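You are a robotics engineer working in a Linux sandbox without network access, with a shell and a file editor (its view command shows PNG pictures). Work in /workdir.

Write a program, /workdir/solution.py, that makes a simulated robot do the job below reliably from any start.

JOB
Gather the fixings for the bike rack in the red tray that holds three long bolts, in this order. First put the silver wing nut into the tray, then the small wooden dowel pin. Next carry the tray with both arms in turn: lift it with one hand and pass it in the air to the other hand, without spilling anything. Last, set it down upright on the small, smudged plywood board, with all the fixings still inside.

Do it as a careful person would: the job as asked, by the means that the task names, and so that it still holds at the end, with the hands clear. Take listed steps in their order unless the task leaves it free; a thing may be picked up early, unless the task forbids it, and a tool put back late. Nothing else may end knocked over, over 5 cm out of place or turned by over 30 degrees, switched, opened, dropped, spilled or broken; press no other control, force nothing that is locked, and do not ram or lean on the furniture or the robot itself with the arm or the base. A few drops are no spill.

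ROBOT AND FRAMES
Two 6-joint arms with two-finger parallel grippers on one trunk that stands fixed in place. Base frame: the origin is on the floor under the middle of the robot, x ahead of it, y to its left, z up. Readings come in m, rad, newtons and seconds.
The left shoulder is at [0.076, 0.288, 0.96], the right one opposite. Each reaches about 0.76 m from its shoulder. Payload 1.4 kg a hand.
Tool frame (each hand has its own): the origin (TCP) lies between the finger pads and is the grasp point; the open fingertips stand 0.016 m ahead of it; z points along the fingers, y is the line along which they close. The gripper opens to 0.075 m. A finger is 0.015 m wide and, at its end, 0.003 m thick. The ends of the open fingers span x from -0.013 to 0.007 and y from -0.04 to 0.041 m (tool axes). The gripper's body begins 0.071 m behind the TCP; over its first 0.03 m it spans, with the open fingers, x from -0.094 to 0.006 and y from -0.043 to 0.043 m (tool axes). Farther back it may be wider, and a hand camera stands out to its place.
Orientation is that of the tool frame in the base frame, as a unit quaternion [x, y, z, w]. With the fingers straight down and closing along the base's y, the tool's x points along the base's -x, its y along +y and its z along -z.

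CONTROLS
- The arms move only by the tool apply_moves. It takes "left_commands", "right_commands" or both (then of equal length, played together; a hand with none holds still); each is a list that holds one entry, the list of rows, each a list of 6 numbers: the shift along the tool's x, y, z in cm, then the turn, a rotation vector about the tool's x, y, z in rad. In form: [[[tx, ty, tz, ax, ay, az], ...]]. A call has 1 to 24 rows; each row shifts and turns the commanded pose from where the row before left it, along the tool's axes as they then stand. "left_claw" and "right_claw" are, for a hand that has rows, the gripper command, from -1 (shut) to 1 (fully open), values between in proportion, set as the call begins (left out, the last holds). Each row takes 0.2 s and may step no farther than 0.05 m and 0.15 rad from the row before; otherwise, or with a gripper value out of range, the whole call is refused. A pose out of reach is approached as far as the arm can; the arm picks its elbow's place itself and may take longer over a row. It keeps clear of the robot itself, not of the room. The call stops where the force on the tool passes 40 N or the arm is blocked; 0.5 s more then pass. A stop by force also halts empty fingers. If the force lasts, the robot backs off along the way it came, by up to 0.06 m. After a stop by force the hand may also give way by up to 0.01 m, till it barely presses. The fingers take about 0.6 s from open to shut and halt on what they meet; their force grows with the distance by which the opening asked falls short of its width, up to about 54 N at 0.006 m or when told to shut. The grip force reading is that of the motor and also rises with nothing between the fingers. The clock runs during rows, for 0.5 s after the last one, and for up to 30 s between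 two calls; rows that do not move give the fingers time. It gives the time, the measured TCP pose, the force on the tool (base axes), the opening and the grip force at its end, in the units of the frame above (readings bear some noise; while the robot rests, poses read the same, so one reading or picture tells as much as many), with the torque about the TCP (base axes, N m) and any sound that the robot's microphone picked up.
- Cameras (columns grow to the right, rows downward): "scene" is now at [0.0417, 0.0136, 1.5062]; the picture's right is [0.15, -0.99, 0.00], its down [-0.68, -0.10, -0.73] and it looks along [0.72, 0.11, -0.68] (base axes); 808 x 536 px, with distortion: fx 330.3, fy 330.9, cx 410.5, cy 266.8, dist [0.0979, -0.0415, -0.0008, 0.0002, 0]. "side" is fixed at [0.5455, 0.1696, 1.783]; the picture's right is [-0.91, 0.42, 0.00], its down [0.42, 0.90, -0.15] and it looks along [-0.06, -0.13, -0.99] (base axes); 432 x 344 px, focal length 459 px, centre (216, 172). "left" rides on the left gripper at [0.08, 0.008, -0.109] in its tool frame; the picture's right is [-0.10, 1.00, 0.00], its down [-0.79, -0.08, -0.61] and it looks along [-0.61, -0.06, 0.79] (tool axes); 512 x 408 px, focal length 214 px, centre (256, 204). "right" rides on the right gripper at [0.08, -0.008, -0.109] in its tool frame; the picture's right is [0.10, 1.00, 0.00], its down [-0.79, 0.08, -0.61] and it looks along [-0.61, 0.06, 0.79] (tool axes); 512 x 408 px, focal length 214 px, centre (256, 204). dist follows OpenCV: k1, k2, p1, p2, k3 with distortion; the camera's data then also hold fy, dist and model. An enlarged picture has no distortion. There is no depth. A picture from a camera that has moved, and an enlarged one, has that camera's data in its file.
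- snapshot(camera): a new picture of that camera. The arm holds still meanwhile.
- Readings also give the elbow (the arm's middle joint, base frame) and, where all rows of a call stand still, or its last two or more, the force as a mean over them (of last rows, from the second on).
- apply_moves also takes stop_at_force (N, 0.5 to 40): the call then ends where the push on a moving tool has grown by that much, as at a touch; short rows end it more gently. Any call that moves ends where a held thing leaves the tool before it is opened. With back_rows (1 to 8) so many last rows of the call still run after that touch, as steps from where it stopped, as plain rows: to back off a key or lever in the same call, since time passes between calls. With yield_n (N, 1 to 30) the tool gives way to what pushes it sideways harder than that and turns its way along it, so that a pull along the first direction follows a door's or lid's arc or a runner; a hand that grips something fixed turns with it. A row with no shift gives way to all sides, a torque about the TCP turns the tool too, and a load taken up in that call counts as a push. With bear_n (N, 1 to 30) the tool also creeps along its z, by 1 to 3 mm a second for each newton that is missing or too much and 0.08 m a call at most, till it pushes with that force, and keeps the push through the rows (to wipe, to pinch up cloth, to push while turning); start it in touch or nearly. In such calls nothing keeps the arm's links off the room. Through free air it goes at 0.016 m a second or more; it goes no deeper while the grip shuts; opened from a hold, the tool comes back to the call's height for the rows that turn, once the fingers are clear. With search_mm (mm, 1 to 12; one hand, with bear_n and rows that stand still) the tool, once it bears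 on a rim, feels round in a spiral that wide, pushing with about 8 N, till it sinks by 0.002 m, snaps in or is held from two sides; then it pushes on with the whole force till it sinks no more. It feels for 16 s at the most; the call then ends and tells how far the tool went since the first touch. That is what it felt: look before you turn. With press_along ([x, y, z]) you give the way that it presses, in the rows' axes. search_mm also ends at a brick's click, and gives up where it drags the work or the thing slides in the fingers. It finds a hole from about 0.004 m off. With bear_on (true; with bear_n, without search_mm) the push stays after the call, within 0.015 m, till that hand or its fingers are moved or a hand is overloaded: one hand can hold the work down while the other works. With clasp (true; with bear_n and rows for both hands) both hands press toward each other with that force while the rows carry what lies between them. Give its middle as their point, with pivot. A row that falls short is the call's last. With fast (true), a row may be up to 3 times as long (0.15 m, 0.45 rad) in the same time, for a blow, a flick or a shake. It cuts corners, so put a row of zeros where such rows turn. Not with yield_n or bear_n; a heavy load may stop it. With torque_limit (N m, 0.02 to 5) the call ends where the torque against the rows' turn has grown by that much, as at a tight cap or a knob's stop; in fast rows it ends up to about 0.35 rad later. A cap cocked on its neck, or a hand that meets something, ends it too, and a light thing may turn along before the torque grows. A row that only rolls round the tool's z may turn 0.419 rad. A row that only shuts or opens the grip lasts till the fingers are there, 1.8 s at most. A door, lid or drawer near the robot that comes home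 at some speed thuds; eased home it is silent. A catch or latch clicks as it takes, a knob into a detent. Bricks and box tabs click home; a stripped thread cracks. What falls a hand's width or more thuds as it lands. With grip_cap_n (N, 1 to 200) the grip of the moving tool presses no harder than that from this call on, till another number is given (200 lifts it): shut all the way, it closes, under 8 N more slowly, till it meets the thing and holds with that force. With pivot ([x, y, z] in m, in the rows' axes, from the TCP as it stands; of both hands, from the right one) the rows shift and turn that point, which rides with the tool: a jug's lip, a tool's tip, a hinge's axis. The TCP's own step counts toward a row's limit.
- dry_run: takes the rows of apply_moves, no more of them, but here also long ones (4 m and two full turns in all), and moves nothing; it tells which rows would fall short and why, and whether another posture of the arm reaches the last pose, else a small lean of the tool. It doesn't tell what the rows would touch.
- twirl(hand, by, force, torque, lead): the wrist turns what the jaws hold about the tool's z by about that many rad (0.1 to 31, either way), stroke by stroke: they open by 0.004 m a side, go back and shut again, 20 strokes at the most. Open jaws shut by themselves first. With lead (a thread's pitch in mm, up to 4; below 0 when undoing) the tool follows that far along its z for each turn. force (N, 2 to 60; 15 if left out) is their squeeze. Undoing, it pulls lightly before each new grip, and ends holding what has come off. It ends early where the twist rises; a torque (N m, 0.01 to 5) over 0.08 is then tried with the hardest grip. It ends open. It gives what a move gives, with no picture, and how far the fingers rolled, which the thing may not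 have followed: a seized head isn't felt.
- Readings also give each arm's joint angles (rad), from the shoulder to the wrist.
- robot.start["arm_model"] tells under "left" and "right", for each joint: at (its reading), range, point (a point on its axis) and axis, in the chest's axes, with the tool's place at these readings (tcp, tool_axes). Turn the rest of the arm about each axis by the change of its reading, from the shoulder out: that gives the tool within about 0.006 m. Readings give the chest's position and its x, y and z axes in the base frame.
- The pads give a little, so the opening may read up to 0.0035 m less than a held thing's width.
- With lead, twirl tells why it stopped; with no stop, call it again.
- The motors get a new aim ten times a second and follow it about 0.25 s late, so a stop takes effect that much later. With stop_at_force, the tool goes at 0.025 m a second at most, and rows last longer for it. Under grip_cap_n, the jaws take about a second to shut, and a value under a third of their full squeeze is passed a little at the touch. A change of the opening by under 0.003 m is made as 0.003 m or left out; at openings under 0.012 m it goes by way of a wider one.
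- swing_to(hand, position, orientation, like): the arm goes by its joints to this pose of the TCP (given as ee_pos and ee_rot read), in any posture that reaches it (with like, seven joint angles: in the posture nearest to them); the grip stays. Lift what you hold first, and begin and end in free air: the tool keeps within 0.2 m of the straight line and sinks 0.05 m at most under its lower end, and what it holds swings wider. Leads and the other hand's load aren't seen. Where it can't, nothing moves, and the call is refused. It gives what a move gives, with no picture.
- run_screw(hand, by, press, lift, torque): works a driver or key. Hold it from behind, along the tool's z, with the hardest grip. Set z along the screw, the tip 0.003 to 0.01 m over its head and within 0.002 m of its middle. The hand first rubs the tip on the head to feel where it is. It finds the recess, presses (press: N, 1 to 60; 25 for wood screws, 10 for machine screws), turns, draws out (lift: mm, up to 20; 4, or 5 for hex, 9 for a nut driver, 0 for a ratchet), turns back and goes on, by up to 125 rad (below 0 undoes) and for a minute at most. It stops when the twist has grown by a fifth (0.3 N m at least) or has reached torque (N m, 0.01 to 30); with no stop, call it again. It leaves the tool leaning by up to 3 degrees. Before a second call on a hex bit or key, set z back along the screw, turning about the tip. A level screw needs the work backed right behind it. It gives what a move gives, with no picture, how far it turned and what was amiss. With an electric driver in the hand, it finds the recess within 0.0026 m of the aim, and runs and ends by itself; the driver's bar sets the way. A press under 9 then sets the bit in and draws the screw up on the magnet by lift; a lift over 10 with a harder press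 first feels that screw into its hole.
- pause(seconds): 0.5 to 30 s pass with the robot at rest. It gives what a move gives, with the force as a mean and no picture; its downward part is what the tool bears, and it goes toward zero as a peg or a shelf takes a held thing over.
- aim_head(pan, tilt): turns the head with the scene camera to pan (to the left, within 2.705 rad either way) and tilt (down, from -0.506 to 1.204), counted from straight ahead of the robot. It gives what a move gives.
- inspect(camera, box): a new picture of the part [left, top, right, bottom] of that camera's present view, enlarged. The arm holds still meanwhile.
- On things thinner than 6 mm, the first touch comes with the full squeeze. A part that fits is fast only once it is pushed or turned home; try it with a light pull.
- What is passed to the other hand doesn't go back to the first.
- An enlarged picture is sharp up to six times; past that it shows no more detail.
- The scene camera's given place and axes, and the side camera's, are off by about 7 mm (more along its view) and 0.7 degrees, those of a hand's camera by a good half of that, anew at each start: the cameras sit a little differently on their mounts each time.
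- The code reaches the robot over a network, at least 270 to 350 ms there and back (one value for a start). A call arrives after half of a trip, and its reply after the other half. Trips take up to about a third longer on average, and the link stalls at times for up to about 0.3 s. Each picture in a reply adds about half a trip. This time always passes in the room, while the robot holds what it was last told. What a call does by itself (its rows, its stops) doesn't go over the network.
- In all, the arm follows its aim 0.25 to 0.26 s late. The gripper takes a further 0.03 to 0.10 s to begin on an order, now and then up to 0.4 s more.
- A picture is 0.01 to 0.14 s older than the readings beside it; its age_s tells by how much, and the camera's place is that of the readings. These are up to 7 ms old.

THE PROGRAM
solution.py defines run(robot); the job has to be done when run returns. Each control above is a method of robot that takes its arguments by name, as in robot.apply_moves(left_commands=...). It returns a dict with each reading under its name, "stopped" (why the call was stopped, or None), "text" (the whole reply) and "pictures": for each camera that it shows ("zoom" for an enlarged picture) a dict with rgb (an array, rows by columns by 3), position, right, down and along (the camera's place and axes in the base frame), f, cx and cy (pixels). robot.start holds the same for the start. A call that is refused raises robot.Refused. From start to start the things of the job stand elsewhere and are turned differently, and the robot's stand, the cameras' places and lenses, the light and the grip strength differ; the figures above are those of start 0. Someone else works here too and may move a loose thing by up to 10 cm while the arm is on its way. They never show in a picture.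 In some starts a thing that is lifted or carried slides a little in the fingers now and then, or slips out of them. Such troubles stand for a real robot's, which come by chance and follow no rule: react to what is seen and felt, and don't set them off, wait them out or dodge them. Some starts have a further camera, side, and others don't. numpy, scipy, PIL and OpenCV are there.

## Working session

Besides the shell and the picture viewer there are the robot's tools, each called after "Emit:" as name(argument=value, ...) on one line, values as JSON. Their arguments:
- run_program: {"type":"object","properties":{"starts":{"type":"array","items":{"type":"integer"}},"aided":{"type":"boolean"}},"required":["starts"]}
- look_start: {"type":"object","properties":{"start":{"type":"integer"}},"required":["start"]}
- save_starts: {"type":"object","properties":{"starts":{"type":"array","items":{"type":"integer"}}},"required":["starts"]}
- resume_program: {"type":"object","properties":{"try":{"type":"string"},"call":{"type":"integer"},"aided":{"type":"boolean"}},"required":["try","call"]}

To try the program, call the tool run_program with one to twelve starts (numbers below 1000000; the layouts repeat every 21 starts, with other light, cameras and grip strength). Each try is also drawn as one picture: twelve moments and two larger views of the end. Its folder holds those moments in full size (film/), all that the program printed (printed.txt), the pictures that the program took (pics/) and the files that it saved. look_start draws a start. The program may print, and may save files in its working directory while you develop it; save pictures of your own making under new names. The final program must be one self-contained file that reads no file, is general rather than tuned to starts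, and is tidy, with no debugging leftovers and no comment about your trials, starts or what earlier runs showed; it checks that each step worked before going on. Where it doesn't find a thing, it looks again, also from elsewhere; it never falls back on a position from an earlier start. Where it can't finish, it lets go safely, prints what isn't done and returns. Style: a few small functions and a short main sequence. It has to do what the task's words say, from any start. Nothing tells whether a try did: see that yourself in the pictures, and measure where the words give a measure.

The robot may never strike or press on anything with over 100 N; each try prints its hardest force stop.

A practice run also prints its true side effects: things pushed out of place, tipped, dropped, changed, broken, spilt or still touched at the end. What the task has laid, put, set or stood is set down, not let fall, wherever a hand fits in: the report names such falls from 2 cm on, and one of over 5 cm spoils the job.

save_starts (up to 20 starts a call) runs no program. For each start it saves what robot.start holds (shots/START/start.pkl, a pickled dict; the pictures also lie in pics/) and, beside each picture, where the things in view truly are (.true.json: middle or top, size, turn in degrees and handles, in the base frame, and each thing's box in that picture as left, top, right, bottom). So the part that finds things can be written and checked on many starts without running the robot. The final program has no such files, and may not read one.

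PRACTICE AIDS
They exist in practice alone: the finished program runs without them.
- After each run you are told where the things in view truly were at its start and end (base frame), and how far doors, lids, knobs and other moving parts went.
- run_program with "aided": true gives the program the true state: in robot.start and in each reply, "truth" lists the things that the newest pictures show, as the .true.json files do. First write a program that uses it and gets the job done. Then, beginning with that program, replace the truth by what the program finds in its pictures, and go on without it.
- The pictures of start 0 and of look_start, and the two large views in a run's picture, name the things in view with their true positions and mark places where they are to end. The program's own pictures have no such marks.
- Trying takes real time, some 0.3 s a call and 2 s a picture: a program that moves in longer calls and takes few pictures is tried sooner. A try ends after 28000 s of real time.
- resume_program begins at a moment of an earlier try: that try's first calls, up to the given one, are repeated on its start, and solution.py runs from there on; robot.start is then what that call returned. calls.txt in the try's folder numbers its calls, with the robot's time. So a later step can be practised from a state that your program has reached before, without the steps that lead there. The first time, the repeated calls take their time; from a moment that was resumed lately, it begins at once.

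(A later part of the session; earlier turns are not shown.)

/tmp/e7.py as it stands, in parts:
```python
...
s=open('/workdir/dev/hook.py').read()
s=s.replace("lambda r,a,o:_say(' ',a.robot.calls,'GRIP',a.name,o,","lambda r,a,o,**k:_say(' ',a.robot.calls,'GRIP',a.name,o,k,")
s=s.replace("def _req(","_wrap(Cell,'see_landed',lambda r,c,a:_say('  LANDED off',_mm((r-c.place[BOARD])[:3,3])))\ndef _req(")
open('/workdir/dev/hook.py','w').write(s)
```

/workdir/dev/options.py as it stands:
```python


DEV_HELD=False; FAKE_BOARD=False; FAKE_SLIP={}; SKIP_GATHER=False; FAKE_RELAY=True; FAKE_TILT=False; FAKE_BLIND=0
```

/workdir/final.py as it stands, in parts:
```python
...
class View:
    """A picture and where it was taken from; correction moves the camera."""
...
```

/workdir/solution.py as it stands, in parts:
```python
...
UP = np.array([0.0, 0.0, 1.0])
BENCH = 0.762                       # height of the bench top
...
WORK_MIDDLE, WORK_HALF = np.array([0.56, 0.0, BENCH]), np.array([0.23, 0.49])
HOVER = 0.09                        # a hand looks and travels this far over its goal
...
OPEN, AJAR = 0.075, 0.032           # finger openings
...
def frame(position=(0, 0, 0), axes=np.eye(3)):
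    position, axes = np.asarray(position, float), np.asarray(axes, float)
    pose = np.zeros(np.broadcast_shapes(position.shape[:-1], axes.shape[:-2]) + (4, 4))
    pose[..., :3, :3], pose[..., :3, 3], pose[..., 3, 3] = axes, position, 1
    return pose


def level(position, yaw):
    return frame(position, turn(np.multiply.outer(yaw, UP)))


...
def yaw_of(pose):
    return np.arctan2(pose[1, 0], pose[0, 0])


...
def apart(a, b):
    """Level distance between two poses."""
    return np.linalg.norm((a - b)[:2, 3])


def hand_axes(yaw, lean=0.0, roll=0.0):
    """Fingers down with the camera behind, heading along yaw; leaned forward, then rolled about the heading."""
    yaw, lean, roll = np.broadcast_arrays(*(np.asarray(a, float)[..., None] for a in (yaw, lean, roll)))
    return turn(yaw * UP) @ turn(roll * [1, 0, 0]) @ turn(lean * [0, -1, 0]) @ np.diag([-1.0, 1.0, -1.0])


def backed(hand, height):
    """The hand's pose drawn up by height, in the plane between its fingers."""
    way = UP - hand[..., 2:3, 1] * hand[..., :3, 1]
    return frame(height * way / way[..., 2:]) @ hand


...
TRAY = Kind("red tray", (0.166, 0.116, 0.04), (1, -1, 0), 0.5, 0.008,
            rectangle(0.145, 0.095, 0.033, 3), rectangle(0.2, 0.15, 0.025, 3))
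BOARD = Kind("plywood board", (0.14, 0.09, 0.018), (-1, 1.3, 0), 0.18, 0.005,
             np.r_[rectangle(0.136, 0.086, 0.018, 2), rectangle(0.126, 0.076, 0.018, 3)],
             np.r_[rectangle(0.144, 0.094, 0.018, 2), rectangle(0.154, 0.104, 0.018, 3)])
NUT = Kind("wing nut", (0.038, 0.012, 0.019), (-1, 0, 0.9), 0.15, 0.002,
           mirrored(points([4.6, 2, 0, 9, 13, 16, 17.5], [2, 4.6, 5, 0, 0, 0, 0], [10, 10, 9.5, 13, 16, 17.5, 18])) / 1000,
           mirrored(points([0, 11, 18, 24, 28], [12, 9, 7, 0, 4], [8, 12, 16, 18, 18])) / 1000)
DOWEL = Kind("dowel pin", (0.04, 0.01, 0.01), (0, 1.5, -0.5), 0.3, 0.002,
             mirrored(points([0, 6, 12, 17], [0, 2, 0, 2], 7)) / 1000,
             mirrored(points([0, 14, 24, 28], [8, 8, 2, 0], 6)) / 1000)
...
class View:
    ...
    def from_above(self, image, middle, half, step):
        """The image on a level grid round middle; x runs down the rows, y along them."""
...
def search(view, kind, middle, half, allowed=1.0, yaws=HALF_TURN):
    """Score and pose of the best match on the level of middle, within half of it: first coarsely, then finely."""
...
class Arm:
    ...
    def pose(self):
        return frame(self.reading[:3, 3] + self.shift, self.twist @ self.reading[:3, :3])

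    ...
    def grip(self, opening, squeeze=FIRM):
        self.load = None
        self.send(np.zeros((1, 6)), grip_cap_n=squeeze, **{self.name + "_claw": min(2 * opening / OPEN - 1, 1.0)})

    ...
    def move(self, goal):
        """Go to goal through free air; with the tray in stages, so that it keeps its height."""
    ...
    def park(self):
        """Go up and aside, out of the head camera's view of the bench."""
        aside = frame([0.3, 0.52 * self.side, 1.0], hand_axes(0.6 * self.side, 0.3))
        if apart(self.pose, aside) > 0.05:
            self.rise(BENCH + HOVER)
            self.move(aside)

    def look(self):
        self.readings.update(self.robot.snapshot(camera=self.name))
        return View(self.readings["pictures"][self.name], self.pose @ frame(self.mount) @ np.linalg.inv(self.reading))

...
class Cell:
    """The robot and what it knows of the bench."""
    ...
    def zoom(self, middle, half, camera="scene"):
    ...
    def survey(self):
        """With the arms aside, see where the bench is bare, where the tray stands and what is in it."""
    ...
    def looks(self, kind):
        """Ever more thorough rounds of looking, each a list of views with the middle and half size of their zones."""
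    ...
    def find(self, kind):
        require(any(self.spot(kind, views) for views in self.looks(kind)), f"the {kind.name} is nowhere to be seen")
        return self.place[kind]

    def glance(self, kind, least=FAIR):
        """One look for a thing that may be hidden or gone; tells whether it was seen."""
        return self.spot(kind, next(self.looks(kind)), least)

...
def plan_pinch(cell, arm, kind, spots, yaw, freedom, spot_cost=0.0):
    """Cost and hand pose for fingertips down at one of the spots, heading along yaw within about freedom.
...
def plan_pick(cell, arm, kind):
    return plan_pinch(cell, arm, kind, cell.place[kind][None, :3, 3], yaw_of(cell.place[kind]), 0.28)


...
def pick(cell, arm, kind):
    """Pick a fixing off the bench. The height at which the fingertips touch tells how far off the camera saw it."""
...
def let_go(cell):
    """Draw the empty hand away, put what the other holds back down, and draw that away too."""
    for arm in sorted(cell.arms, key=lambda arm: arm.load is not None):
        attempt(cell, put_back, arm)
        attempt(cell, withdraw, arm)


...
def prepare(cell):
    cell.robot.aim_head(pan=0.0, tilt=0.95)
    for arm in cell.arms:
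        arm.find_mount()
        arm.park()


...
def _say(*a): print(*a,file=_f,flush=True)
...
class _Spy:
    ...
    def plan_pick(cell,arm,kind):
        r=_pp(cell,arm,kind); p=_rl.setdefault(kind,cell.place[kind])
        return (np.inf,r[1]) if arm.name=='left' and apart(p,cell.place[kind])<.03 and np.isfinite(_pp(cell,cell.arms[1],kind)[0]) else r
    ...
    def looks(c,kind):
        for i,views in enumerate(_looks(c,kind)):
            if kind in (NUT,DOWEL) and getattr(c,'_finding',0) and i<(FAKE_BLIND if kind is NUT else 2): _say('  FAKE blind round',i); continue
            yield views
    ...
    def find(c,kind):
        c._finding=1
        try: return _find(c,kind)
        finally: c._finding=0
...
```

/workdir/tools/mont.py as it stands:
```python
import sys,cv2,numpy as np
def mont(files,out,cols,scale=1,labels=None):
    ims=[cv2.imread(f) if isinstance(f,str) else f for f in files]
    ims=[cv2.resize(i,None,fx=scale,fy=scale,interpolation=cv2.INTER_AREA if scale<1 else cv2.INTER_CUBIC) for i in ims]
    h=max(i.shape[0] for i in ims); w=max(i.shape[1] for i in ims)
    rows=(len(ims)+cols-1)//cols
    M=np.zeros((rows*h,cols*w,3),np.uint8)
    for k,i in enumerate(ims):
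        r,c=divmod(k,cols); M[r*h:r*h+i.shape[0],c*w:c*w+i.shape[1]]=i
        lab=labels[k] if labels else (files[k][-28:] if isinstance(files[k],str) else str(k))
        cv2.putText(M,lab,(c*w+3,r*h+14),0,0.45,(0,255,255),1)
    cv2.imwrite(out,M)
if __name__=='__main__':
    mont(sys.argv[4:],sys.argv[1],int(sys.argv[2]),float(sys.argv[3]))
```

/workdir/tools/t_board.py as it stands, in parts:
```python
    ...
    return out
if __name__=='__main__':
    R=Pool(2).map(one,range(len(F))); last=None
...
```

View /workdir/view/a.png

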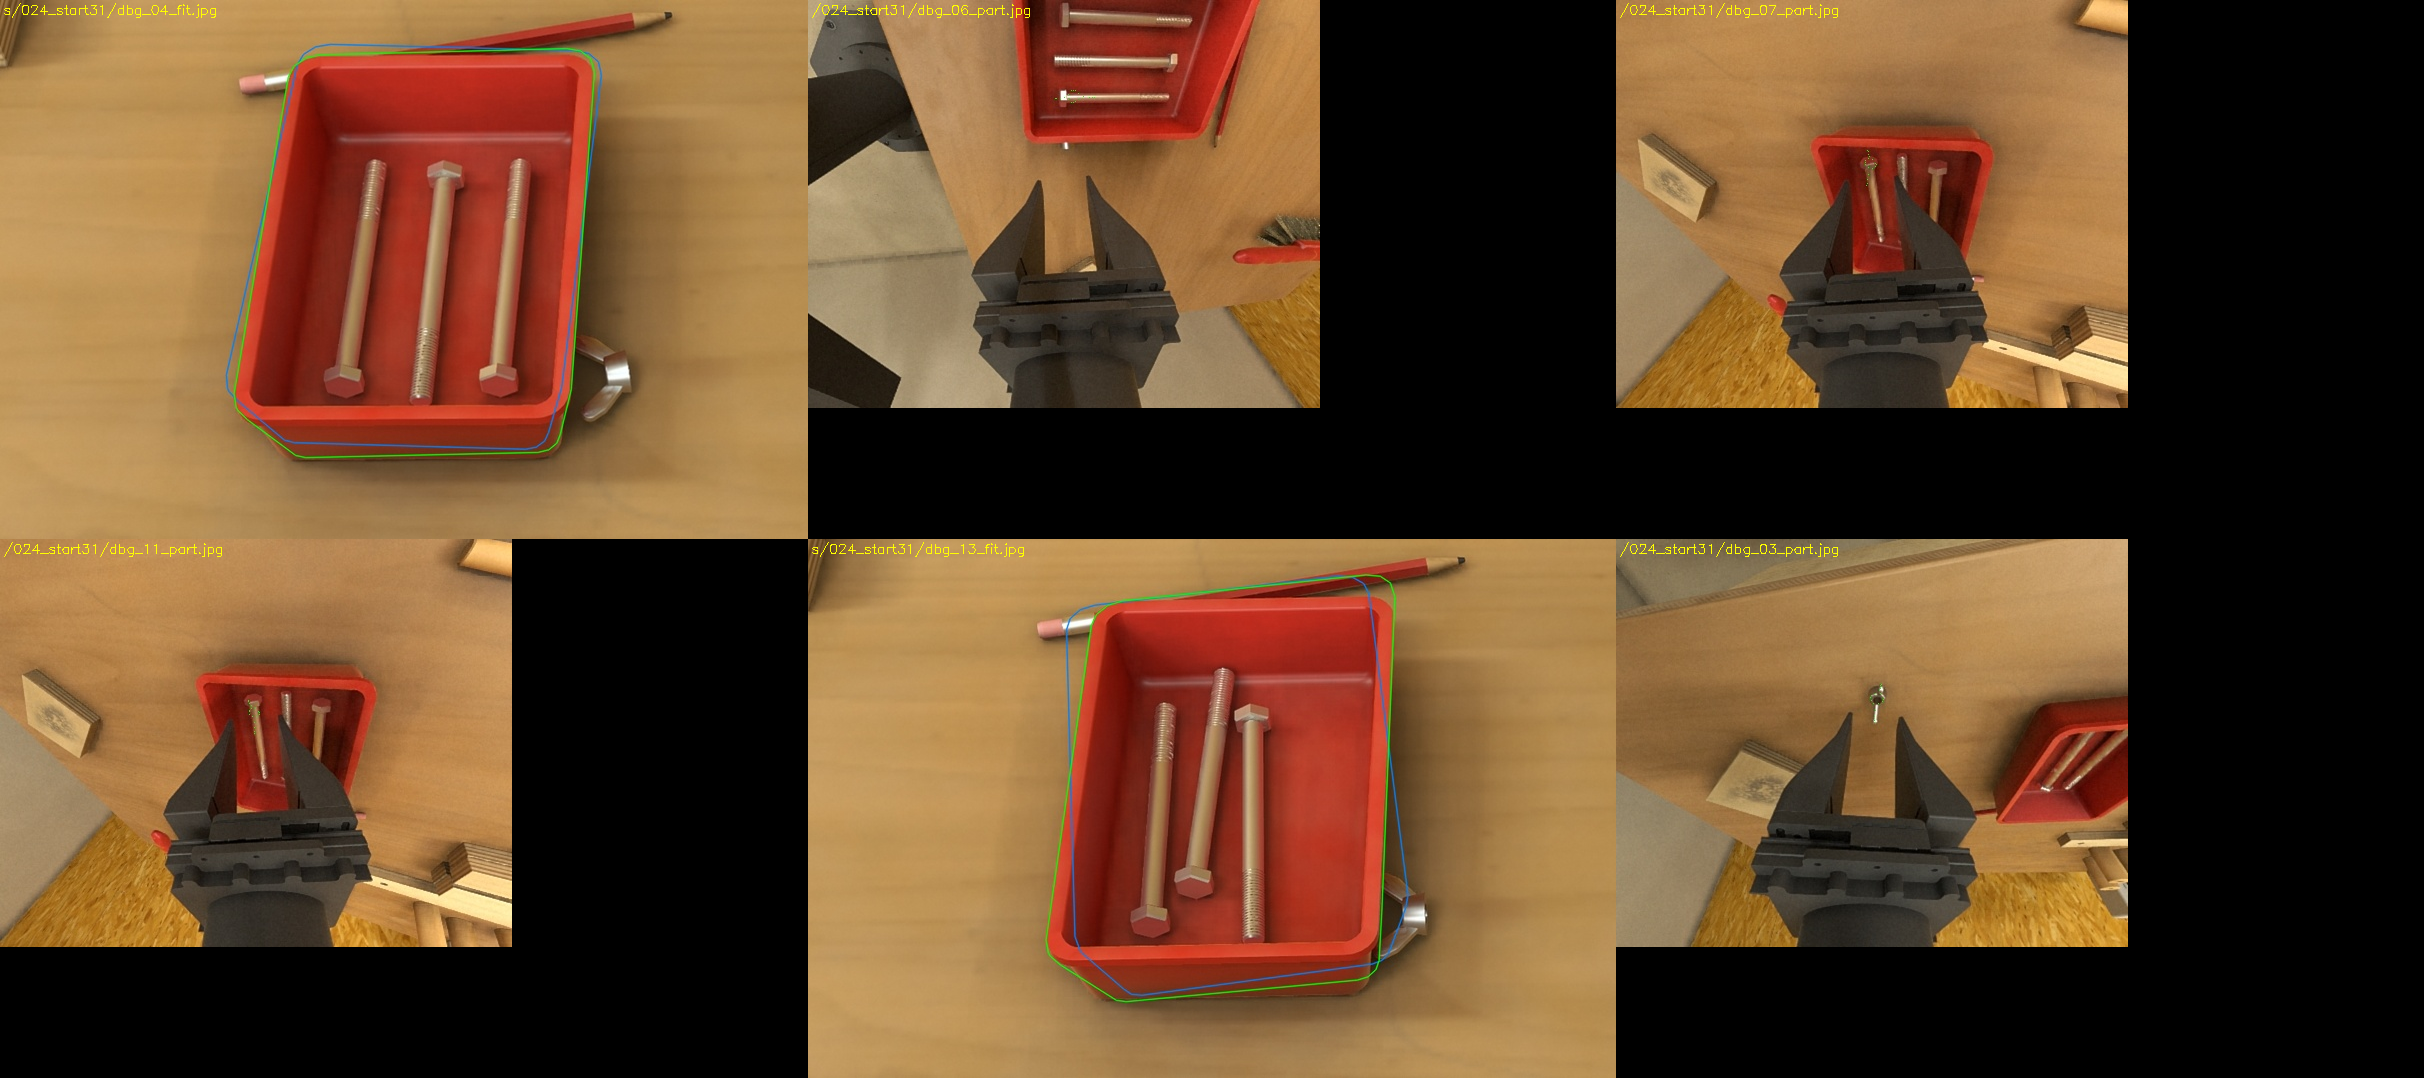

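```bash
cd /workdir; grep -v -E '^  [0-9]+ t[0-9]' runs/024_start35/trace.txt | grep -v -E 'PLAN|GRIP|CREEP' | cut -c1-150 | sed -n '1,200p' | awk '/GONE_IN dowel/{c++} c>=1 && c<=2' | head -50; echo ------; grep -v -E '^  [0-9]+ t[0-9]' runs/024_start39/trace.txt | cut -c1-150 | head -60
```

```text
  GONE_IN dowel pin False 0
  SEARCH  plywood board 0.87 [632.1, -250.9, 762.0] yaw 93
  SEARCH  dowel pin 0.58 [614.7, -313.5, 762.0] yaw 138
  SEARCH  dowel pin 0.80 [473.0, 183.2, 762.0] yaw 160
  SEARCH #11 dowel pin 0.59 [516.3, 164.8, 762.0] yaw 63
!! SETBACK the dowel pin is no longer where it was
  SEARCH  red tray 1.00 [531.8, 96.7, 762.0] yaw -1
  FIT #12 share 0.72 at [528.8, 95.8, 762.2] yaw -0.8 tilt [0.6, 0.6] moved [-3.1, -0.9, 0.2] [-0.5, 0.6, 0.3]
  GONE_IN dowel pin False 0
  SEARCH  plywood board 0.88 [632.1, -250.9, 762.0] yaw 93
  SEARCH  dowel pin 0.58 [614.6, -313.4, 762.0] yaw 137
  SEARCH  dowel pin 0.80 [473.0, 183.1, 762.0] yaw 161
  SEARCH #13 dowel pin 0.52 [476.7, 144.2, 762.0] yaw -1
!! SETBACK the dowel pin is no longer where it was
  SEARCH  red tray 1.00 [531.9, 96.7, 762.0] yaw -1
  FIT #14 share 0.73 at [528.9, 95.9, 762.1] yaw -0.8 tilt [0.6, 0.6] moved [-3.0, -0.9, 0.1] [-0.6, 0.6, 0.3]
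------
      TRUTH wing nut [0.485, -0.04, 0.772] -93.0 0
      TRUTH bolt tray [0.591, 0.16, 0.782] 121.0 0
      TRUTH dowel pin [0.439, 0.017, 0.767] -110.0 0
      TRUTH rough plywood blank [0.54, -0.323, 0.771] -30.0 0
  2 GRIP left 0.075 {} -> 0.0749 0.1
  SEARCH  fingertip 0.88 [11.9, 37.4, 14.5] yaw 0
  SEARCH  fingertip 0.79 [12.1, 39.0, 14.5] yaw 0
  MOUNT left [-4.9, 1.0, -2.0]
  5 GRIP right 0.075 {} -> 0.0749 0.0
  SEARCH  fingertip 0.77 [9.8, 43.3, 14.5] yaw 0
  SEARCH  fingertip 0.81 [9.5, 36.8, 14.5] yaw 0
  MOUNT right [-5.8, -3.0, 3.9]
  SEARCH  red tray 0.85 [601.8, 164.8, 762.0] yaw 118
  FIT #1 share 0.93 at [595.7, 162.9, 768.4] yaw 120.4 tilt [0.7, -0.0] moved [-6.1, -1.9, 6.4] [0.1, 0.7, 2.9]
  GONE_IN wing nut False 0
  SEARCH  plywood board 0.96 [543.0, -317.9, 762.0] yaw 150
  SEARCH  wing nut 0.95 [490.3, -37.0, 762.0] yaw 85
  SEARCH  wing nut 0.62 [718.2, 174.5, 762.0] yaw 145
  SEARCH  dowel pin 0.52 [487.2, -321.8, 762.0] yaw 105
  SEARCH  dowel pin 0.98 [445.6, 19.3, 762.0] yaw 72
  PLAN plan_pick left 3.0 [0.491, -0.031, 0.779] y-85 l34 r-4
  PLAN plan_pick right 1.8 [0.491, -0.041, 0.779] y85 l26 r4
  PLAN plan_release left 3.5 [0.597, 0.185, 0.783] y20 l34 r4
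  PLAN plan_pick right 1.8 [0.491, -0.041, 0.779] y85 l26 r4
  PLAN plan_release right inf [0.619, 0.152, 0.786] y120 l0 r-19
  15 GRIP right 0.032 {} -> 0.0315 0.1
  PLAN plan_pick right 1.8 [0.491, -0.041, 0.779] y85 l26 r4
  SEARCH #2 wing nut 0.90 [487.8, -35.8, 762.0] yaw 89
  SIGHT wing nut 0.045 at [487.3, -31.8, 762.0] yaw 90 line [ 0.08 -0.76  1.  ]
  PLAN plan_pick right 1.1 [0.488, -0.036, 0.779] y90 l26 r4
  21 GRIP right 0.032 {} -> 0.0315 0.0
  SEARCH #3 wing nut 0.82 [487.8, -37.0, 762.0] yaw 90
  SIGHT wing nut 0.025 at [501.8, -39.0, 762.0] yaw 15 line [ 0.05 -0.96  1.  ]
!! SETBACK the wing nut has turned
  24 GRIP left 0.0749 {} -> 0.0749 0.1
  25 GRIP right 0.032 {} -> 0.0315 0.1
  CREEP right to 30 ends at 29.3
  SEARCH  red tray 0.89 [599.2, 162.8, 762.0] yaw 119
  FIT #4 share 0.93 at [600.2, 162.9, 762.1] yaw 120.4 tilt [0.7, -0.1] moved [1.0, 0.1, 0.1] [0.1, 0.7, 1.8]
  GONE_IN wing nut False 0
  SEARCH  plywood board 0.96 [543.2, -317.8, 762.0] yaw 150
  SEARCH  wing nut 0.94 [490.3, -37.3, 762.0] yaw 86
  SEARCH  wing nut 0.61 [718.4, 174.1, 762.0] yaw 146
  SEARCH  dowel pin 0.54 [487.4, -321.8, 762.0] yaw 105
  SEARCH  dowel pin 0.99 [445.5, 19.2, 762.0] yaw 72
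  PLAN plan_pick left 2.9 [0.49, -0.031, 0.779] y-84 l34 r-4
  PLAN plan_pick right 1.8 [0.491, -0.042, 0.779] y86 l26 r4
  PLAN plan_release left 3.5 [0.597, 0.185, 0.783] y20 l34 r4
  PLAN plan_pick right 1.8 [0.491, -0.042, 0.779] y86 l26 r4
  PLAN plan_release right inf [0.619, 0.152, 0.786] y120 l0 r-19
  43 GRIP right 0.032 {} -> 0.0315 0.0
  PLAN plan_pick right 1.8 [0.491, -0.042, 0.779] y86 l26 r4
  SEARCH #5 wing nut 0.91 [488.1, -36.3, 762.0] yaw 90
  SIGHT wing nut 0.045 at [487.6, -32.8, 762.0] yaw 90 line [ 0.11 -0.75  1.  ]
  PLAN plan_pick right 1.1 [0.488, -0.037, 0.779] y90 l26 r4
  49 GRIP right 0.032 {} -> 0.0315 0.0
      TRUTH dowel pin [0.444, -0.004, 0.767] -115.0 0
      TRUTH dowel pin [0.454, -0.053, 0.767] -117.0 0
  SEARCH #6 wing nut 0.85 [487.7, -36.6, 762.0] yaw 90
  SIGHT wing nut 0.025 at [501.2, -39.1, 762.0] yaw 12 line [ 0.05 -0.96  1.  ]
```

```bash
cd /workdir; python3 tools/mont.py view/a.png 3 1.2 runs/024_start35/dbg_11_part.jpg runs/024_start35/dbg_13_part.jpg runs/024_start35/dbg_15_part.jpg runs/024_start39/dbg_02_part.jpg runs/024_start39/dbg_03_part.jpg runs/024_start39/dbg_06_part.jpg; grep -v -E '^  [0-9]+ t[0-9]' runs/024_start35/trace.txt | cut -c1-150 | awk '/GONE_IN dowel/{c++} c==1' | grep -E 'PLAN|TRUTH'; grep TRUTH runs/024_start35/trace.txt | grep -E 'dowel|tray'; cat runs/024_start35/printed.txt
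```

```text
  PLAN plan_pick left 7.5 [0.467, 0.188, 0.782] y-20 l43 r-15
  PLAN plan_pick right 43.4 [0.47, 0.177, 0.782] y90 l34 r-15
  PLAN plan_release left 2.8 [0.508, 0.081, 0.782] y69 l9 r0
  PLAN plan_pick right 43.4 [0.47, 0.177, 0.782] y90 l34 r-15
  PLAN plan_release right 8.6 [0.501, 0.084, 0.781] y-11 l43 r0
  PLAN plan_pick right 43.4 [0.47, 0.177, 0.782] y90 l34 r-15
      TRUTH bolt tray [0.528, 0.114, 0.782] 0.0 0
      TRUTH dowel pin [0.471, 0.2, 0.767] 159.0 0
      TRUTH bolt tray [0.529, 0.114, 0.782] 0.0 0
Setback: the wing nut had to be brought within the other hand's reach
Setback: the dowel pin is no longer where it was
Setback: the dowel pin is no longer where it was
Setback: the dowel pin is no longer where it was
Setback: the dowel pin is no longer where it was
Setback: the dowel pin is no longer where it was
Not done: dowel pin in the tray; tray passed over and set on the board
```

View /workdir/view/a.png

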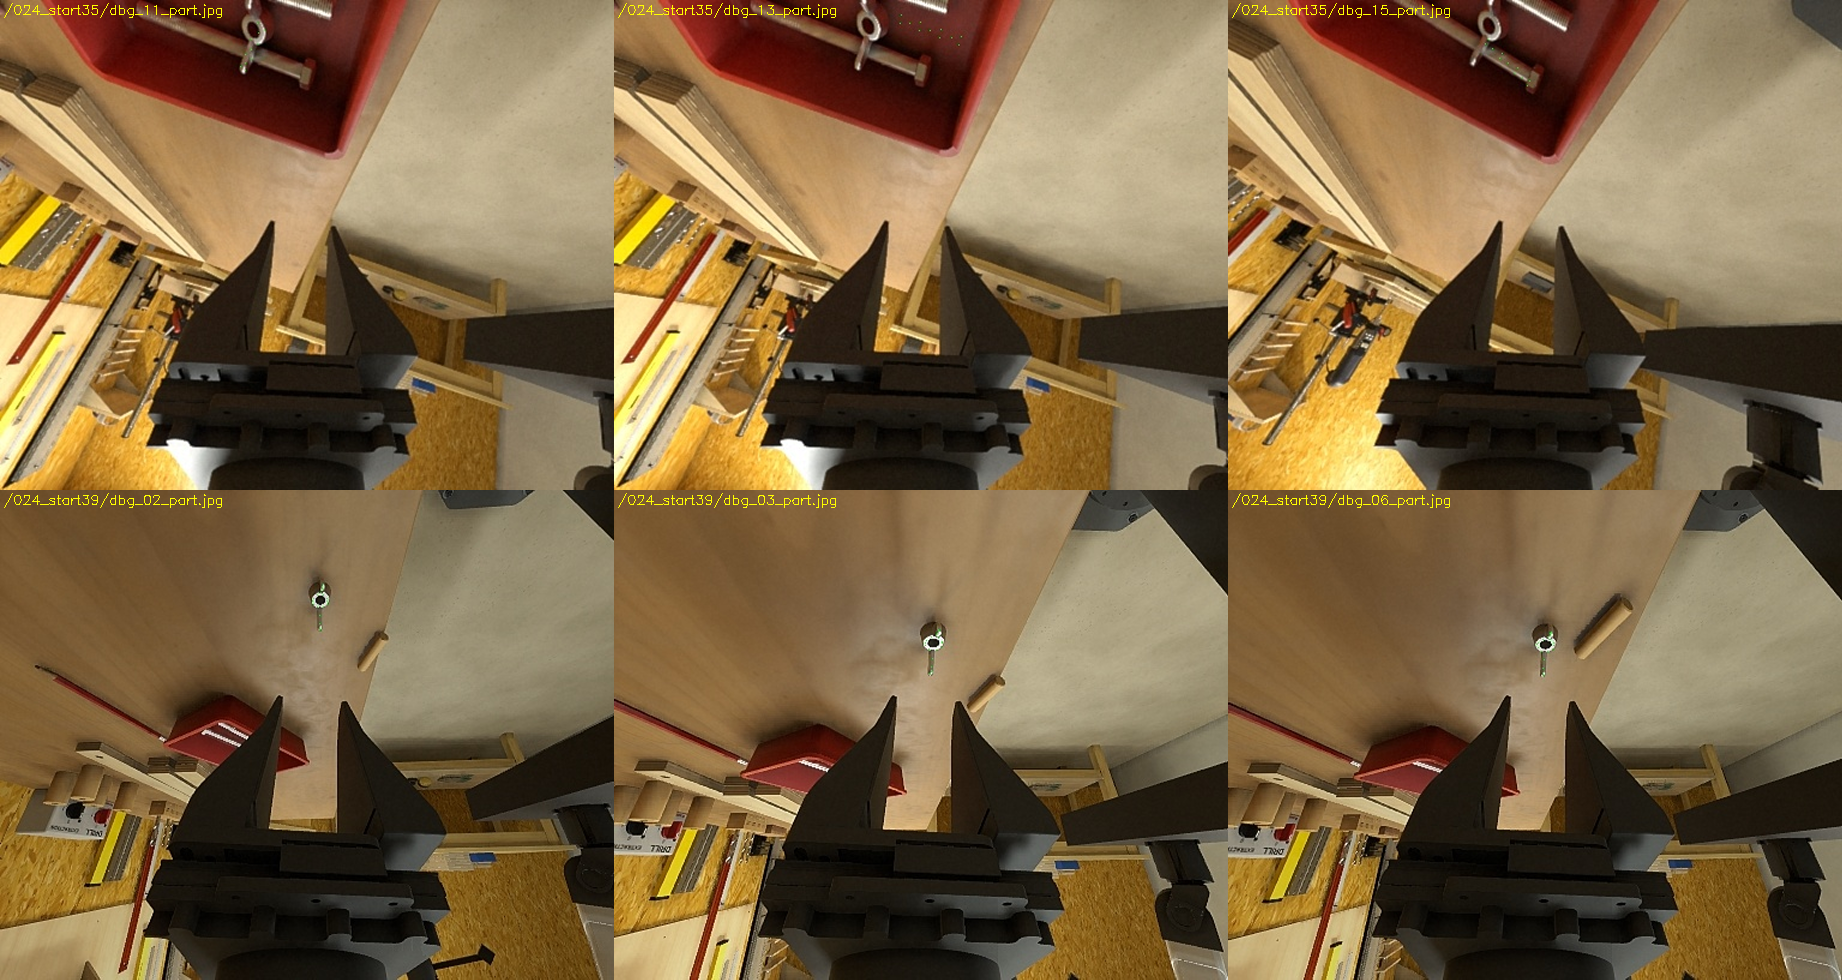

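```bash
cd /workdir; cat build.sh; cat tools/t_fix.py | head -40; cat > dev/collect.py <<'EOF'

# ======== practice-only collector of pictures of a dropped nut ========
def _truth_pose(name):
    c,y,t=_T[name]; return level([c[0],c[1],BENCH],np.radians(y)),t
def _collect(robot):
    cell=Cell(robot); prepare(cell); cell.survey(); cell.find(BOARD); cell.glance(DOWEL)
    rng=np.random.default_rng(int(1e6*cell.place[TRAY][0,3])); data=[]
    def sight(c,arm,kind,within):
        view=arm.look(); score,pose=search(view,kind,c.place[kind][:3,3],0.02)
        c.place[kind]=level(pose[:3,3],yaw_of(c.place[kind]))
        line=(view.pose-c.place[kind])[:3,3]-kind.size[2]/2*UP
        return line/line[2]
    Cell.sight=sight
    for i in range(5):
        try:
            cell.place[NUT],tilt=_truth_pose('wing nut')
            costs=[plan_pick(cell,a,NUT)[0] for a in cell.arms]; arm=cell.arms[int(np.argmin(costs))]
            pick(cell,arm,NUT)
            bare=cell.overview.from_above(cv2.erode(cell.bare,np.ones((41,41))),WORK_MIDDLE,WORK_HALF,0.02)>0.97
            spots=WORK_MIDDLE+0.02*np.pad(np.argwhere(bare)-np.array(bare.shape)//2,((0,0),(0,1)))
            d=np.linalg.norm(spots-[rng.uniform(.5,.56),arm.side*rng.uniform(0,.25),BENCH],axis=1); spot=spots[d.argmin()]
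            yaw=-arm.side*rng.uniform(-.3,1.2)
            arm.move(frame(spot+[0,0,rng.uniform(.06,.09)],hand_axes(yaw,.35,rng.choice([-.3,.3]))))
            arm.grip(AJAR); arm.park()
            for view,middle,half in next(cell.looks(NUT)): data.append(('head',view.picture,view.correction,middle,half,dict(_T)))
            cell.place[NUT],tilt=_truth_pose('wing nut'); _say('  DROPPED',_T['wing nut'])
            if tilt<45 or apart(cell.place[NUT],cell.place[TRAY])<.06: continue
            for extra in (0,1.2):
                cost,hand=plan_pinch(cell,arm,NUT,cell.place[NUT][None,:3,3],yaw_of(cell.place[NUT])+extra,.28)
                if not np.isfinite(cost): continue
                for h in (HOVER,.04):
                    arm.move(backed(hand,h)); view=arm.look(); data.append(('hand',view.picture,view.correction,cell.place[NUT][:3,3],h,dict(_T)))
                arm.move(backed(hand,HOVER))
        except Setback as e:
            _say('setback',e); let_go(cell); cell.zoom(WORK_MIDDLE,WORK_HALF)
    _pickle.dump(data,open('drops.pkl','wb'))
_run=_collect
EOF
sed -i 's/FAKE_RELAY=True/FAKE_RELAY=False/' dev/options.py; ./build.sh; cat dev/collect.py >> solution.py; python3 -c "import ast;ast.parse(open('solution.py').read())"
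```

```text
#!/bin/sh
cd /workdir; cat src/[1-9]_*.py > final.py
if [ "$1" = clean ]; then cp final.py solution.py; else cat final.py dev/options.py dev/hook.py > solution.py; fi
python3 -c "import solution" && wc -l final.py
import sys; sys.path.insert(0,'/workdir')
import pickle, numpy as np, cv2, time
from final import *
seen={}; R={}; ims=[]
for e in pickle.load(open('/tmp/all.pkl','rb')):
    d,_,n,pic,corr,name,mid,half,T=e
    if half==0.02 or name!=sys.argv[1]: continue
    seen[d,name]=seen.get((d,name),0)+1
    if seen[d,name]>(10 if d.endswith('43') else 2): continue
    kind=NUT if name=='wing nut' else DOWEL
    v=View(pic,corr); s,p=search(v,kind,mid,max(half,0.03))
    if s<.6: continue
    t=time.process_time(); q=fit_nut(v,p); t=time.process_time()-t; y=np.radians(T[name][1]); a=unit((p-v.pose)[:2,3]); dd=1000*(q-p)[:2,3]
    R.setdefault(name,[]).append((np.degrees(abs(wrap(yaw_of(p)-y,np.pi))),np.degrees(abs(wrap(yaw_of(q)-y,np.pi))),dd@a,np.cross(np.r_[a,0],np.r_[dd,0])[2],t))
    if abs(R[name][-1][3])>2.5 or R[name][-1][1]>8 or abs(dd@a)>5: print(d,n,half,np.round(R[name][-1],1))
for k,r in R.items(): print(k,len(r)); print(np.percentile(r,[0,10,50,90,100],axis=0).round(1))
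1021 final.py
```

Emit:
run_program(starts=[21,23,25,27,30,33,36,39], aided=true)

```text
start 21: the program ran to its end; ended at 469 s after 358 calls; force stops 0; side effects: wing nut was let fall 5 cm into its place; picture: runs/025_start21/film.png
truly, at the start (base frame, m): wing nut middle [0.604, 0.082, 0.772], turned 129.0 degrees; bolt tray middle [0.587, 0.252, 0.782], turned -117.0 degrees; dowel pin middle [0.549, 0.029, 0.767], turned 102.0 degrees; rough plywood blank middle [0.628, -0.113, 0.771], turned -136.0 degrees; long bolt middle [0.561, 0.262, 0.773], turned -117.0 degrees; long bolt middle [0.588, 0.254, 0.773], turned 63.0 degrees; long bolt middle [0.611, 0.237, 0.773], turned -117.0 degrees
truly, at the end (base frame, m): wing nut middle [0.506, -0.038, 0.767], turned -162.0 degrees; bolt tray middle [0.587, 0.252, 0.782], turned -117.0 degrees; dowel pin middle [0.549, 0.029, 0.767], turned 102.0 degrees; rough plywood blank middle [0.628, -0.113, 0.771], turned -136.0 degrees; pencil middle [0.73, 0.15, 0.766], turned -78.0 degrees; long bolt middle [0.611, 0.237, 0.773], turned -117.0 degrees; long bolt middle [0.588, 0.254, 0.773], turned 63.0 degrees; long bolt middle [0.561, 0.262, 0.773], turned -117.0 degrees
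truly, parts that move: bench cupboard door turns from 0 (shut) to 105 (open) degrees: 0 at the start, 0 to 0 on the way, 0 at the end
Setback: the left arm is held up
Setback: the left arm is held up

start 23: the program ran to its end; ended at 356 s after 257 calls; force stops 0; side effects: none; picture: runs/025_start23/film.png
truly, at the start (base frame, m): wing nut middle [0.567, 0.032, 0.772], turned 12.0 degrees; bolt tray middle [0.674, 0.163, 0.782], turned -97.0 degrees; dowel pin middle [0.55, 0.241, 0.767], turned 32.0 degrees; rough plywood blank middle [0.543, -0.076, 0.771], turned -3.0 degrees; long bolt middle [0.646, 0.164, 0.773], turned -97.0 degrees; long bolt middle [0.674, 0.165, 0.773], turned 83.0 degrees; long bolt middle [0.702, 0.157, 0.773], turned -97.0 degrees
truly, at the end (base frame, m): wing nut middle [0.552, 0.269, 0.767], turned 55.0 degrees; bolt tray middle [0.674, 0.163, 0.782], turned -97.0 degrees; dowel pin middle [0.51, 0.271, 0.767], turned 62.0 degrees; rough plywood blank middle [0.543, -0.076, 0.771], turned -3.0 degrees
truly, parts that move: top bench drawer slides from 0 (shut) to 400 (open) mm: 0 at the start, 0 to 0 on the way, 0 at the end; bench cupboard door turns from 0 (shut) to 105 (open) degrees: 0 at the start, 0 to 0 on the way, 0 at the end

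start 25: the program ran to its end; ended at 308 s after 231 calls; force stops 1, the hardest at 40 N; side effects: wing nut is still touched; picture: runs/025_start25/film.png
truly, at the start (base frame, m): wing nut middle [0.537, -0.03, 0.772], turned 125.0 degrees; bolt tray middle [0.583, 0.14, 0.782], turned 101.0 degrees; dowel pin middle [0.486, 0.16, 0.767], turned 62.0 degrees; rough plywood blank middle [0.496, -0.163, 0.771], turned -8.0 degrees; long bolt middle [0.555, 0.137, 0.773], turned 101.0 degrees; long bolt middle [0.584, 0.137, 0.773], turned -79.0 degrees; long bolt middle [0.61, 0.148, 0.773], turned 101.0 degrees
truly, at the end (base frame, m): wing nut middle [0.553, 0.155, 0.813], turned 131.0 degrees; bolt tray middle [0.583, 0.14, 0.782], turned 101.0 degrees; dowel pin middle [0.486, 0.16, 0.767], turned 62.0 degrees; rough plywood blank middle [0.496, -0.163, 0.771], turned -8.0 degrees; long bolt middle [0.555, 0.137, 0.773], turned 101.0 degrees; long bolt middle [0.583, 0.137, 0.773], turned -79.0 degrees; long bolt middle [0.61, 0.148, 0.773], turned 101.0 degrees; pencil middle [0.73, 0.1, 0.766], turned -78.0 degrees; plywood strip middle [0.715, 0.472, 0.784], turned -90.0 degrees; plywood strip middle [0.715, 0.473, 0.769], turned -90.0 degrees; drilled strip middle [0.835, 0.406, 0.769], turned -90.0 degrees; plywood strip middle [0.765, 0.476, 0.784], turned -90.0 degrees; wooden roller middle [0.92, 0.356, 0.792], turned -7.0 degrees
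truly, parts that move: top bench drawer slides from 0 (shut) to 400 (open) mm: 0 at the start, 0 to 0 on the way, 0 at the end; bench cupboard door turns from 0 (shut) to 105 (open) degrees: 0 at the start, 0 to 0 on the way, 0 at the end
Setback: the left arm stopped: stopped in row 2 (left hand): the force on the tool passed its limit at 40 N (the readings are from after the stop); the commanded pose is now the measured one

start 27: the program ran to its end; ended at 401 s after 300 calls; force stops 0; side effects: wing nut was let fall 5 cm into its place; picture: runs/025_start27/film.png
truly, at the start (base frame, m): wing nut middle [0.533, 0.016, 0.772], turned 109.0 degrees; bolt tray middle [0.581, 0.208, 0.782], turned 50.0 degrees; dowel pin middle [0.457, 0.164, 0.767], turned -132.0 degrees; rough plywood blank middle [0.568, -0.145, 0.771], turned 160.0 degrees; long bolt middle [0.561, 0.228, 0.773], turned 50.0 degrees; long bolt middle [0.579, 0.206, 0.773], turned -130.0 degrees; long bolt middle [0.604, 0.192, 0.773], turned 50.0 degrees
truly, at the end (base frame, m): wing nut middle [0.487, 0.013, 0.767], turned -13.0 degrees; bolt tray middle [0.581, 0.208, 0.782], turned 50.0 degrees; dowel pin middle [0.457, 0.164, 0.767], turned -132.0 degrees; rough plywood blank middle [0.568, -0.145, 0.771], turned 160.0 degrees; long bolt middle [0.604, 0.192, 0.773], turned 50.0 degrees; long bolt middle [0.579, 0.206, 0.773], turned -130.0 degrees; long bolt middle [0.561, 0.228, 0.773], turned 50.0 degrees; pencil middle [0.73, 0.05, 0.766], turned -78.0 degrees
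truly, parts that move: top bench drawer slides from 0 (shut) to 400 (open) mm: 0 at the start, 0 to 0 on the way, 0 at the end; bench cupboard door turns from 0 (shut) to 105 (open) degrees: 0 at the start, 0 to 0 on the way, 0 at the end

start 30: the program ran to its end; ended at 298 s after 225 calls; force stops 0; side effects: wing nut was let fall 5 cm into its place; picture: runs/025_start30/film.png
truly, at the start (base frame, m): wing nut middle [0.549, 0.133, 0.772], turned 110.0 degrees; bolt tray middle [0.66, 0.236, 0.782], turned 176.0 degrees; dowel pin middle [0.49, 0.228, 0.767], turned -67.0 degrees; rough plywood blank middle [0.63, -0.046, 0.771], turned -110.0 degrees; long bolt middle [0.662, 0.236, 0.773], turned -4.0 degrees; long bolt middle [0.656, 0.208, 0.773], turned 176.0 degrees; long bolt middle [0.66, 0.264, 0.773], turned 176.0 degrees
truly, at the end (base frame, m): wing nut middle [0.603, 0.085, 0.767], turned 87.0 degrees; bolt tray middle [0.66, 0.236, 0.782], turned 176.0 degrees; dowel pin middle [0.49, 0.228, 0.767], turned -67.0 degrees; rough plywood blank middle [0.63, -0.046, 0.771], turned -110.0 degrees
truly, parts that move: bench cupboard door turns from 0 (shut) to 105 (open) degrees: 0 at the start, 0 to 0 on the way, 0 at the end; top bench drawer slides from 0 (shut) to 400 (open) mm: 0 at the start, 0 to 0 on the way, 0 at the end

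start 33: the program ran to its end; ended at 342 s after 247 calls; force stops 0; side effects: wing nut was dropped, not set down; wing nut was let fall 6 cm into its place; picture: runs/025_start33/film.png
truly, at the start (base frame, m): wing nut middle [0.543, -0.012, 0.772], turned 8.0 degrees; bolt tray middle [0.605, 0.214, 0.782], turned 95.0 degrees; dowel pin middle [0.465, 0.225, 0.767], turned -31.0 degrees; rough plywood blank middle [0.5, -0.274, 0.771], turned -143.0 degrees; long bolt middle [0.577, 0.214, 0.773], turned 96.0 degrees; long bolt middle [0.605, 0.212, 0.773], turned -84.0 degrees; long bolt middle [0.633, 0.219, 0.773], turned 96.0 degrees
truly, at the end (base frame, m): wing nut middle [0.521, -0.147, 0.768], turned 161.0 degrees; bolt tray middle [0.605, 0.214, 0.782], turned 95.0 degrees; dowel pin middle [0.465, 0.225, 0.767], turned -31.0 degrees; rough plywood blank middle [0.5, -0.274, 0.771], turned -143.0 degrees; pencil middle [0.73, 0.05, 0.766], turned -78.0 degrees; long bolt middle [0.577, 0.214, 0.773], turned 96.0 degrees; long bolt middle [0.605, 0.212, 0.773], turned -84.0 degrees; long bolt middle [0.633, 0.219, 0.773], turned 96.0 degrees; hand brush middle [0.9, -0.156, 0.801], turned -10.0 degrees
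truly, parts that move: bench cupboard door turns from 0 (shut) to 105 (open) degrees: 0 at the start, 0 to 0 on the way, 0 at the end

start 36: the program ran to its end; ended at 356 s after 258 calls; force stops 0; side effects: wing nut was dropped, not set down; wing nut was let fall 5 cm into its place; picture: runs/025_start36/film.png
truly, at the start (base frame, m): wing nut middle [0.465, 0.072, 0.772], turned 63.0 degrees; bolt tray middle [0.58, 0.164, 0.782], turned -104.0 degrees; dowel pin middle [0.449, 0.222, 0.767], turned 73.0 degrees; rough plywood blank middle [0.533, -0.188, 0.771], turned -107.0 degrees; long bolt middle [0.552, 0.168, 0.773], turned -104.0 degrees; long bolt middle [0.581, 0.166, 0.773], turned 76.0 degrees; long bolt middle [0.607, 0.155, 0.773], turned -104.0 degrees
truly, at the end (base frame, m): wing nut middle [0.552, -0.381, 0.767], turned 2.0 degrees; bolt tray middle [0.58, 0.164, 0.782], turned -104.0 degrees; dowel pin middle [0.449, 0.222, 0.767], turned 73.0 degrees; rough plywood blank middle [0.533, -0.188, 0.771], turned -107.0 degrees
truly, parts that move: bench cupboard door turns from 0 (shut) to 105 (open) degrees: 0 at the start, 0 to 0 on the way, 0 at the end; top bench drawer slides from 0 (shut) to 400 (open) mm: 0 at the start, 0 to 0 on the way, 0 at the end

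start 39: the program ran to its end; ended at 364 s after 265 calls; force stops 0; side effects: wing nut was dropped, not set down; wing nut was let fall 7 cm into its place; picture: runs/025_start39/film.png
truly, at the start (base frame, m): wing nut middle [0.485, -0.04, 0.772], turned -93.0 degrees; bolt tray middle [0.591, 0.16, 0.782], turned 121.0 degrees; dowel pin middle [0.439, 0.017, 0.767], turned -110.0 degrees; rough plywood blank middle [0.54, -0.323, 0.771], turned -30.0 degrees; long bolt middle [0.566, 0.148, 0.773], turned 121.0 degrees; long bolt middle [0.592, 0.158, 0.773], turned -59.0 degrees; long bolt middle [0.614, 0.176, 0.773], turned 121.0 degrees
truly, at the end (base frame, m): wing nut middle [0.56, -0.136, 0.767], turned -68.0 degrees; bolt tray middle [0.591, 0.16, 0.782], turned 121.0 degrees; dowel pin middle [0.439, 0.017, 0.767], turned -110.0 degrees; rough plywood blank middle [0.54, -0.323, 0.771], turned -30.0 degrees; long bolt middle [0.566, 0.148, 0.773], turned 121.0 degrees; pencil middle [0.73, 0.1, 0.766], turned -78.0 degrees; long bolt middle [0.592, 0.158, 0.773], turned -59.0 degrees; long bolt middle [0.614, 0.176, 0.773], turned 121.0 degrees; hand brush middle [0.9, -0.176, 0.801], turned -10.0 degrees
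truly, parts that move: bench cupboard door turns from 0 (shut) to 105 (open) degrees: 0 at the start, 0 to 0 on the way, 0 at the end
```

```bash
cd /workdir; grep -h -B4 '!!' runs/025_start21/trace.txt | cut -c1-170 | head -24;  grep -h -B6 '!!' runs/025_start25/trace.txt | cut -c1-170| head; grep -h DROPPED runs/025*/trace.txt | awk '{print $NF}' | sort | uniq -c; cat > tools/drops.py <<'EOF'
import sys; sys.path.insert(0,'/workdir')
import pickle, glob, numpy as np, cv2
from final import *
def load():
    D=[]
    for f in sorted(glob.glob('/workdir/runs/025_*/drops.pkl')):
        for e in pickle.load(open(f,'rb')): D.append((f.split('/')[-2],)+e)
    return D
if __name__=='__main__':
    for tag in('head','hand'):
        ims=[]
        for d,t,pic,corr,mid,half,T in load():
            c,y,tilt=T['wing nut']
            if t!=tag or (t=='head' and abs(c[1]-mid[1])>half[1]): continue
            v=View(pic,corr); im=v.from_above(pic['rgb'],np.array([c[0],c[1],BENCH+.006]),.045,.0006)
            cv2.putText(im,'%s y%d t%d'%(d[-2:],y,tilt),(2,12),0,.4,(255,255,0)); ims.append(im)
        ims=ims[:72]
        while len(ims)%12: ims.append(ims[0]*0)
        cv2.imwrite('/workdir/view/%s.png'%tag,np.vstack([np.hstack(ims[i:i+12]) for i in range(0,len(ims),12)])[...,::-1]); print(tag,len(ims))
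EOF
python3 tools/drops.py
```

```text
  41 t60 l [0.591, 0.089, 0.868] y-51 l31 r4 err [0.8, 1.7, -4.1] [0.3, 0.6, 0.0] room 0.21 op 0.0118 F [-1.2, 1.2, -3.0]
      TRUTH wing nut [0.567, 0.02, 0.86] 147.0 8
   TEXT apply_moves None left hand out of reach, approached as far as the arm can: row 6 (row 6: the arm can't take that pose from this posture; short by 0.021 m and 0.10
  42 t63 l [0.5, -0.04, 0.835] y-11 l20 r17 err [58.4, 68.4, 35.2] [-11.8, 1.9, -23.1] room -0.25 op 0.0118 F [-3.7, 3.0, 1.6]
!! SETBACK the left arm is held up
--
  SEARCH #8 wing nut 0.80 [496.6, -37.2, 762.0] yaw 16
  PLAN plan_pick right 0.4 [0.494, -0.039, 0.779] y18 l17 r4
   TEXT apply_moves None right hand out of reach, approached as far as the arm can: row 1 (row 1: the arm would meet the other arm; short by 0.017 m and 0.017 rad)
  198 t281 r [0.496, -0.044, 0.869] y18 l17 r4 err [23.7, -58.1, 17.1] [-1.8, -1.0, -5.4] room 0.30 op 0.032 F [-4.1, -6.9, 0.3]
!! SETBACK the right arm is held up
--
  274 t373 r [0.497, -0.044, 0.869] y18 l17 r4 err [20.9, -56.1, 6.0] [-2.1, -0.8, -5.2] room 0.30 op 0.0325 F [-4.8, -6.8, -1.0]
  275 GRIP right 0.032 {} -> 0.0325 0.1
   TEXT apply_moves None right hand out of reach, approached as far as the arm can: row 1 (row 1: the arm would meet the other arm; short by 0.014 m and 0.017 rad)
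  276 t376 r [0.495, -0.041, 0.819] y18 l17 r4 err [22.0, -59.3, 56.0] [-2.1, -0.8, -5.2] room 0.40 op 0.0325 F [-3.3, -5.7, -1.8]
!! SETBACK the right arm is held up
  CREEP left to 12 ends at 13.3
      TRUTH wing nut [0.48, 0.255, 0.855] 108.0 88
  227 t303 l [0.488, 0.263, 0.87] y-62 l13 r-7 err [-2.2, -1.5, -2.3] [-0.2, 0.2, -0.1] room 0.38 op 0.0109 F [-1.3, -0.6, -1.7]
      TRUTH wing nut [0.541, 0.159, 0.835] 131.0 90
   TEXT apply_moves None left hand out of reach, approached as far as the arm can: row 7 (row 7: the arm can't take that pose from this posture; short by 0.036 m and 0.10
  228 t306 l [0.62, -0.02, 0.84] y-13 l20 r-17 err [-48.8, 174.5, 38.3] [11.3, -4.0, -26.8] room -0.50 op 0.0109 F [-7.2, 2.9, -0.1]
!! SETBACK the left arm is held up
setback the left arm is held up
      TRUTH wing nut [0.542, 0.158, 0.807] 131.0 89
  229 GRIP right 0.0749 {} -> 0.0749 0.0
      2 0)
     22 114)
      1 90)
head 36
hand 72
```

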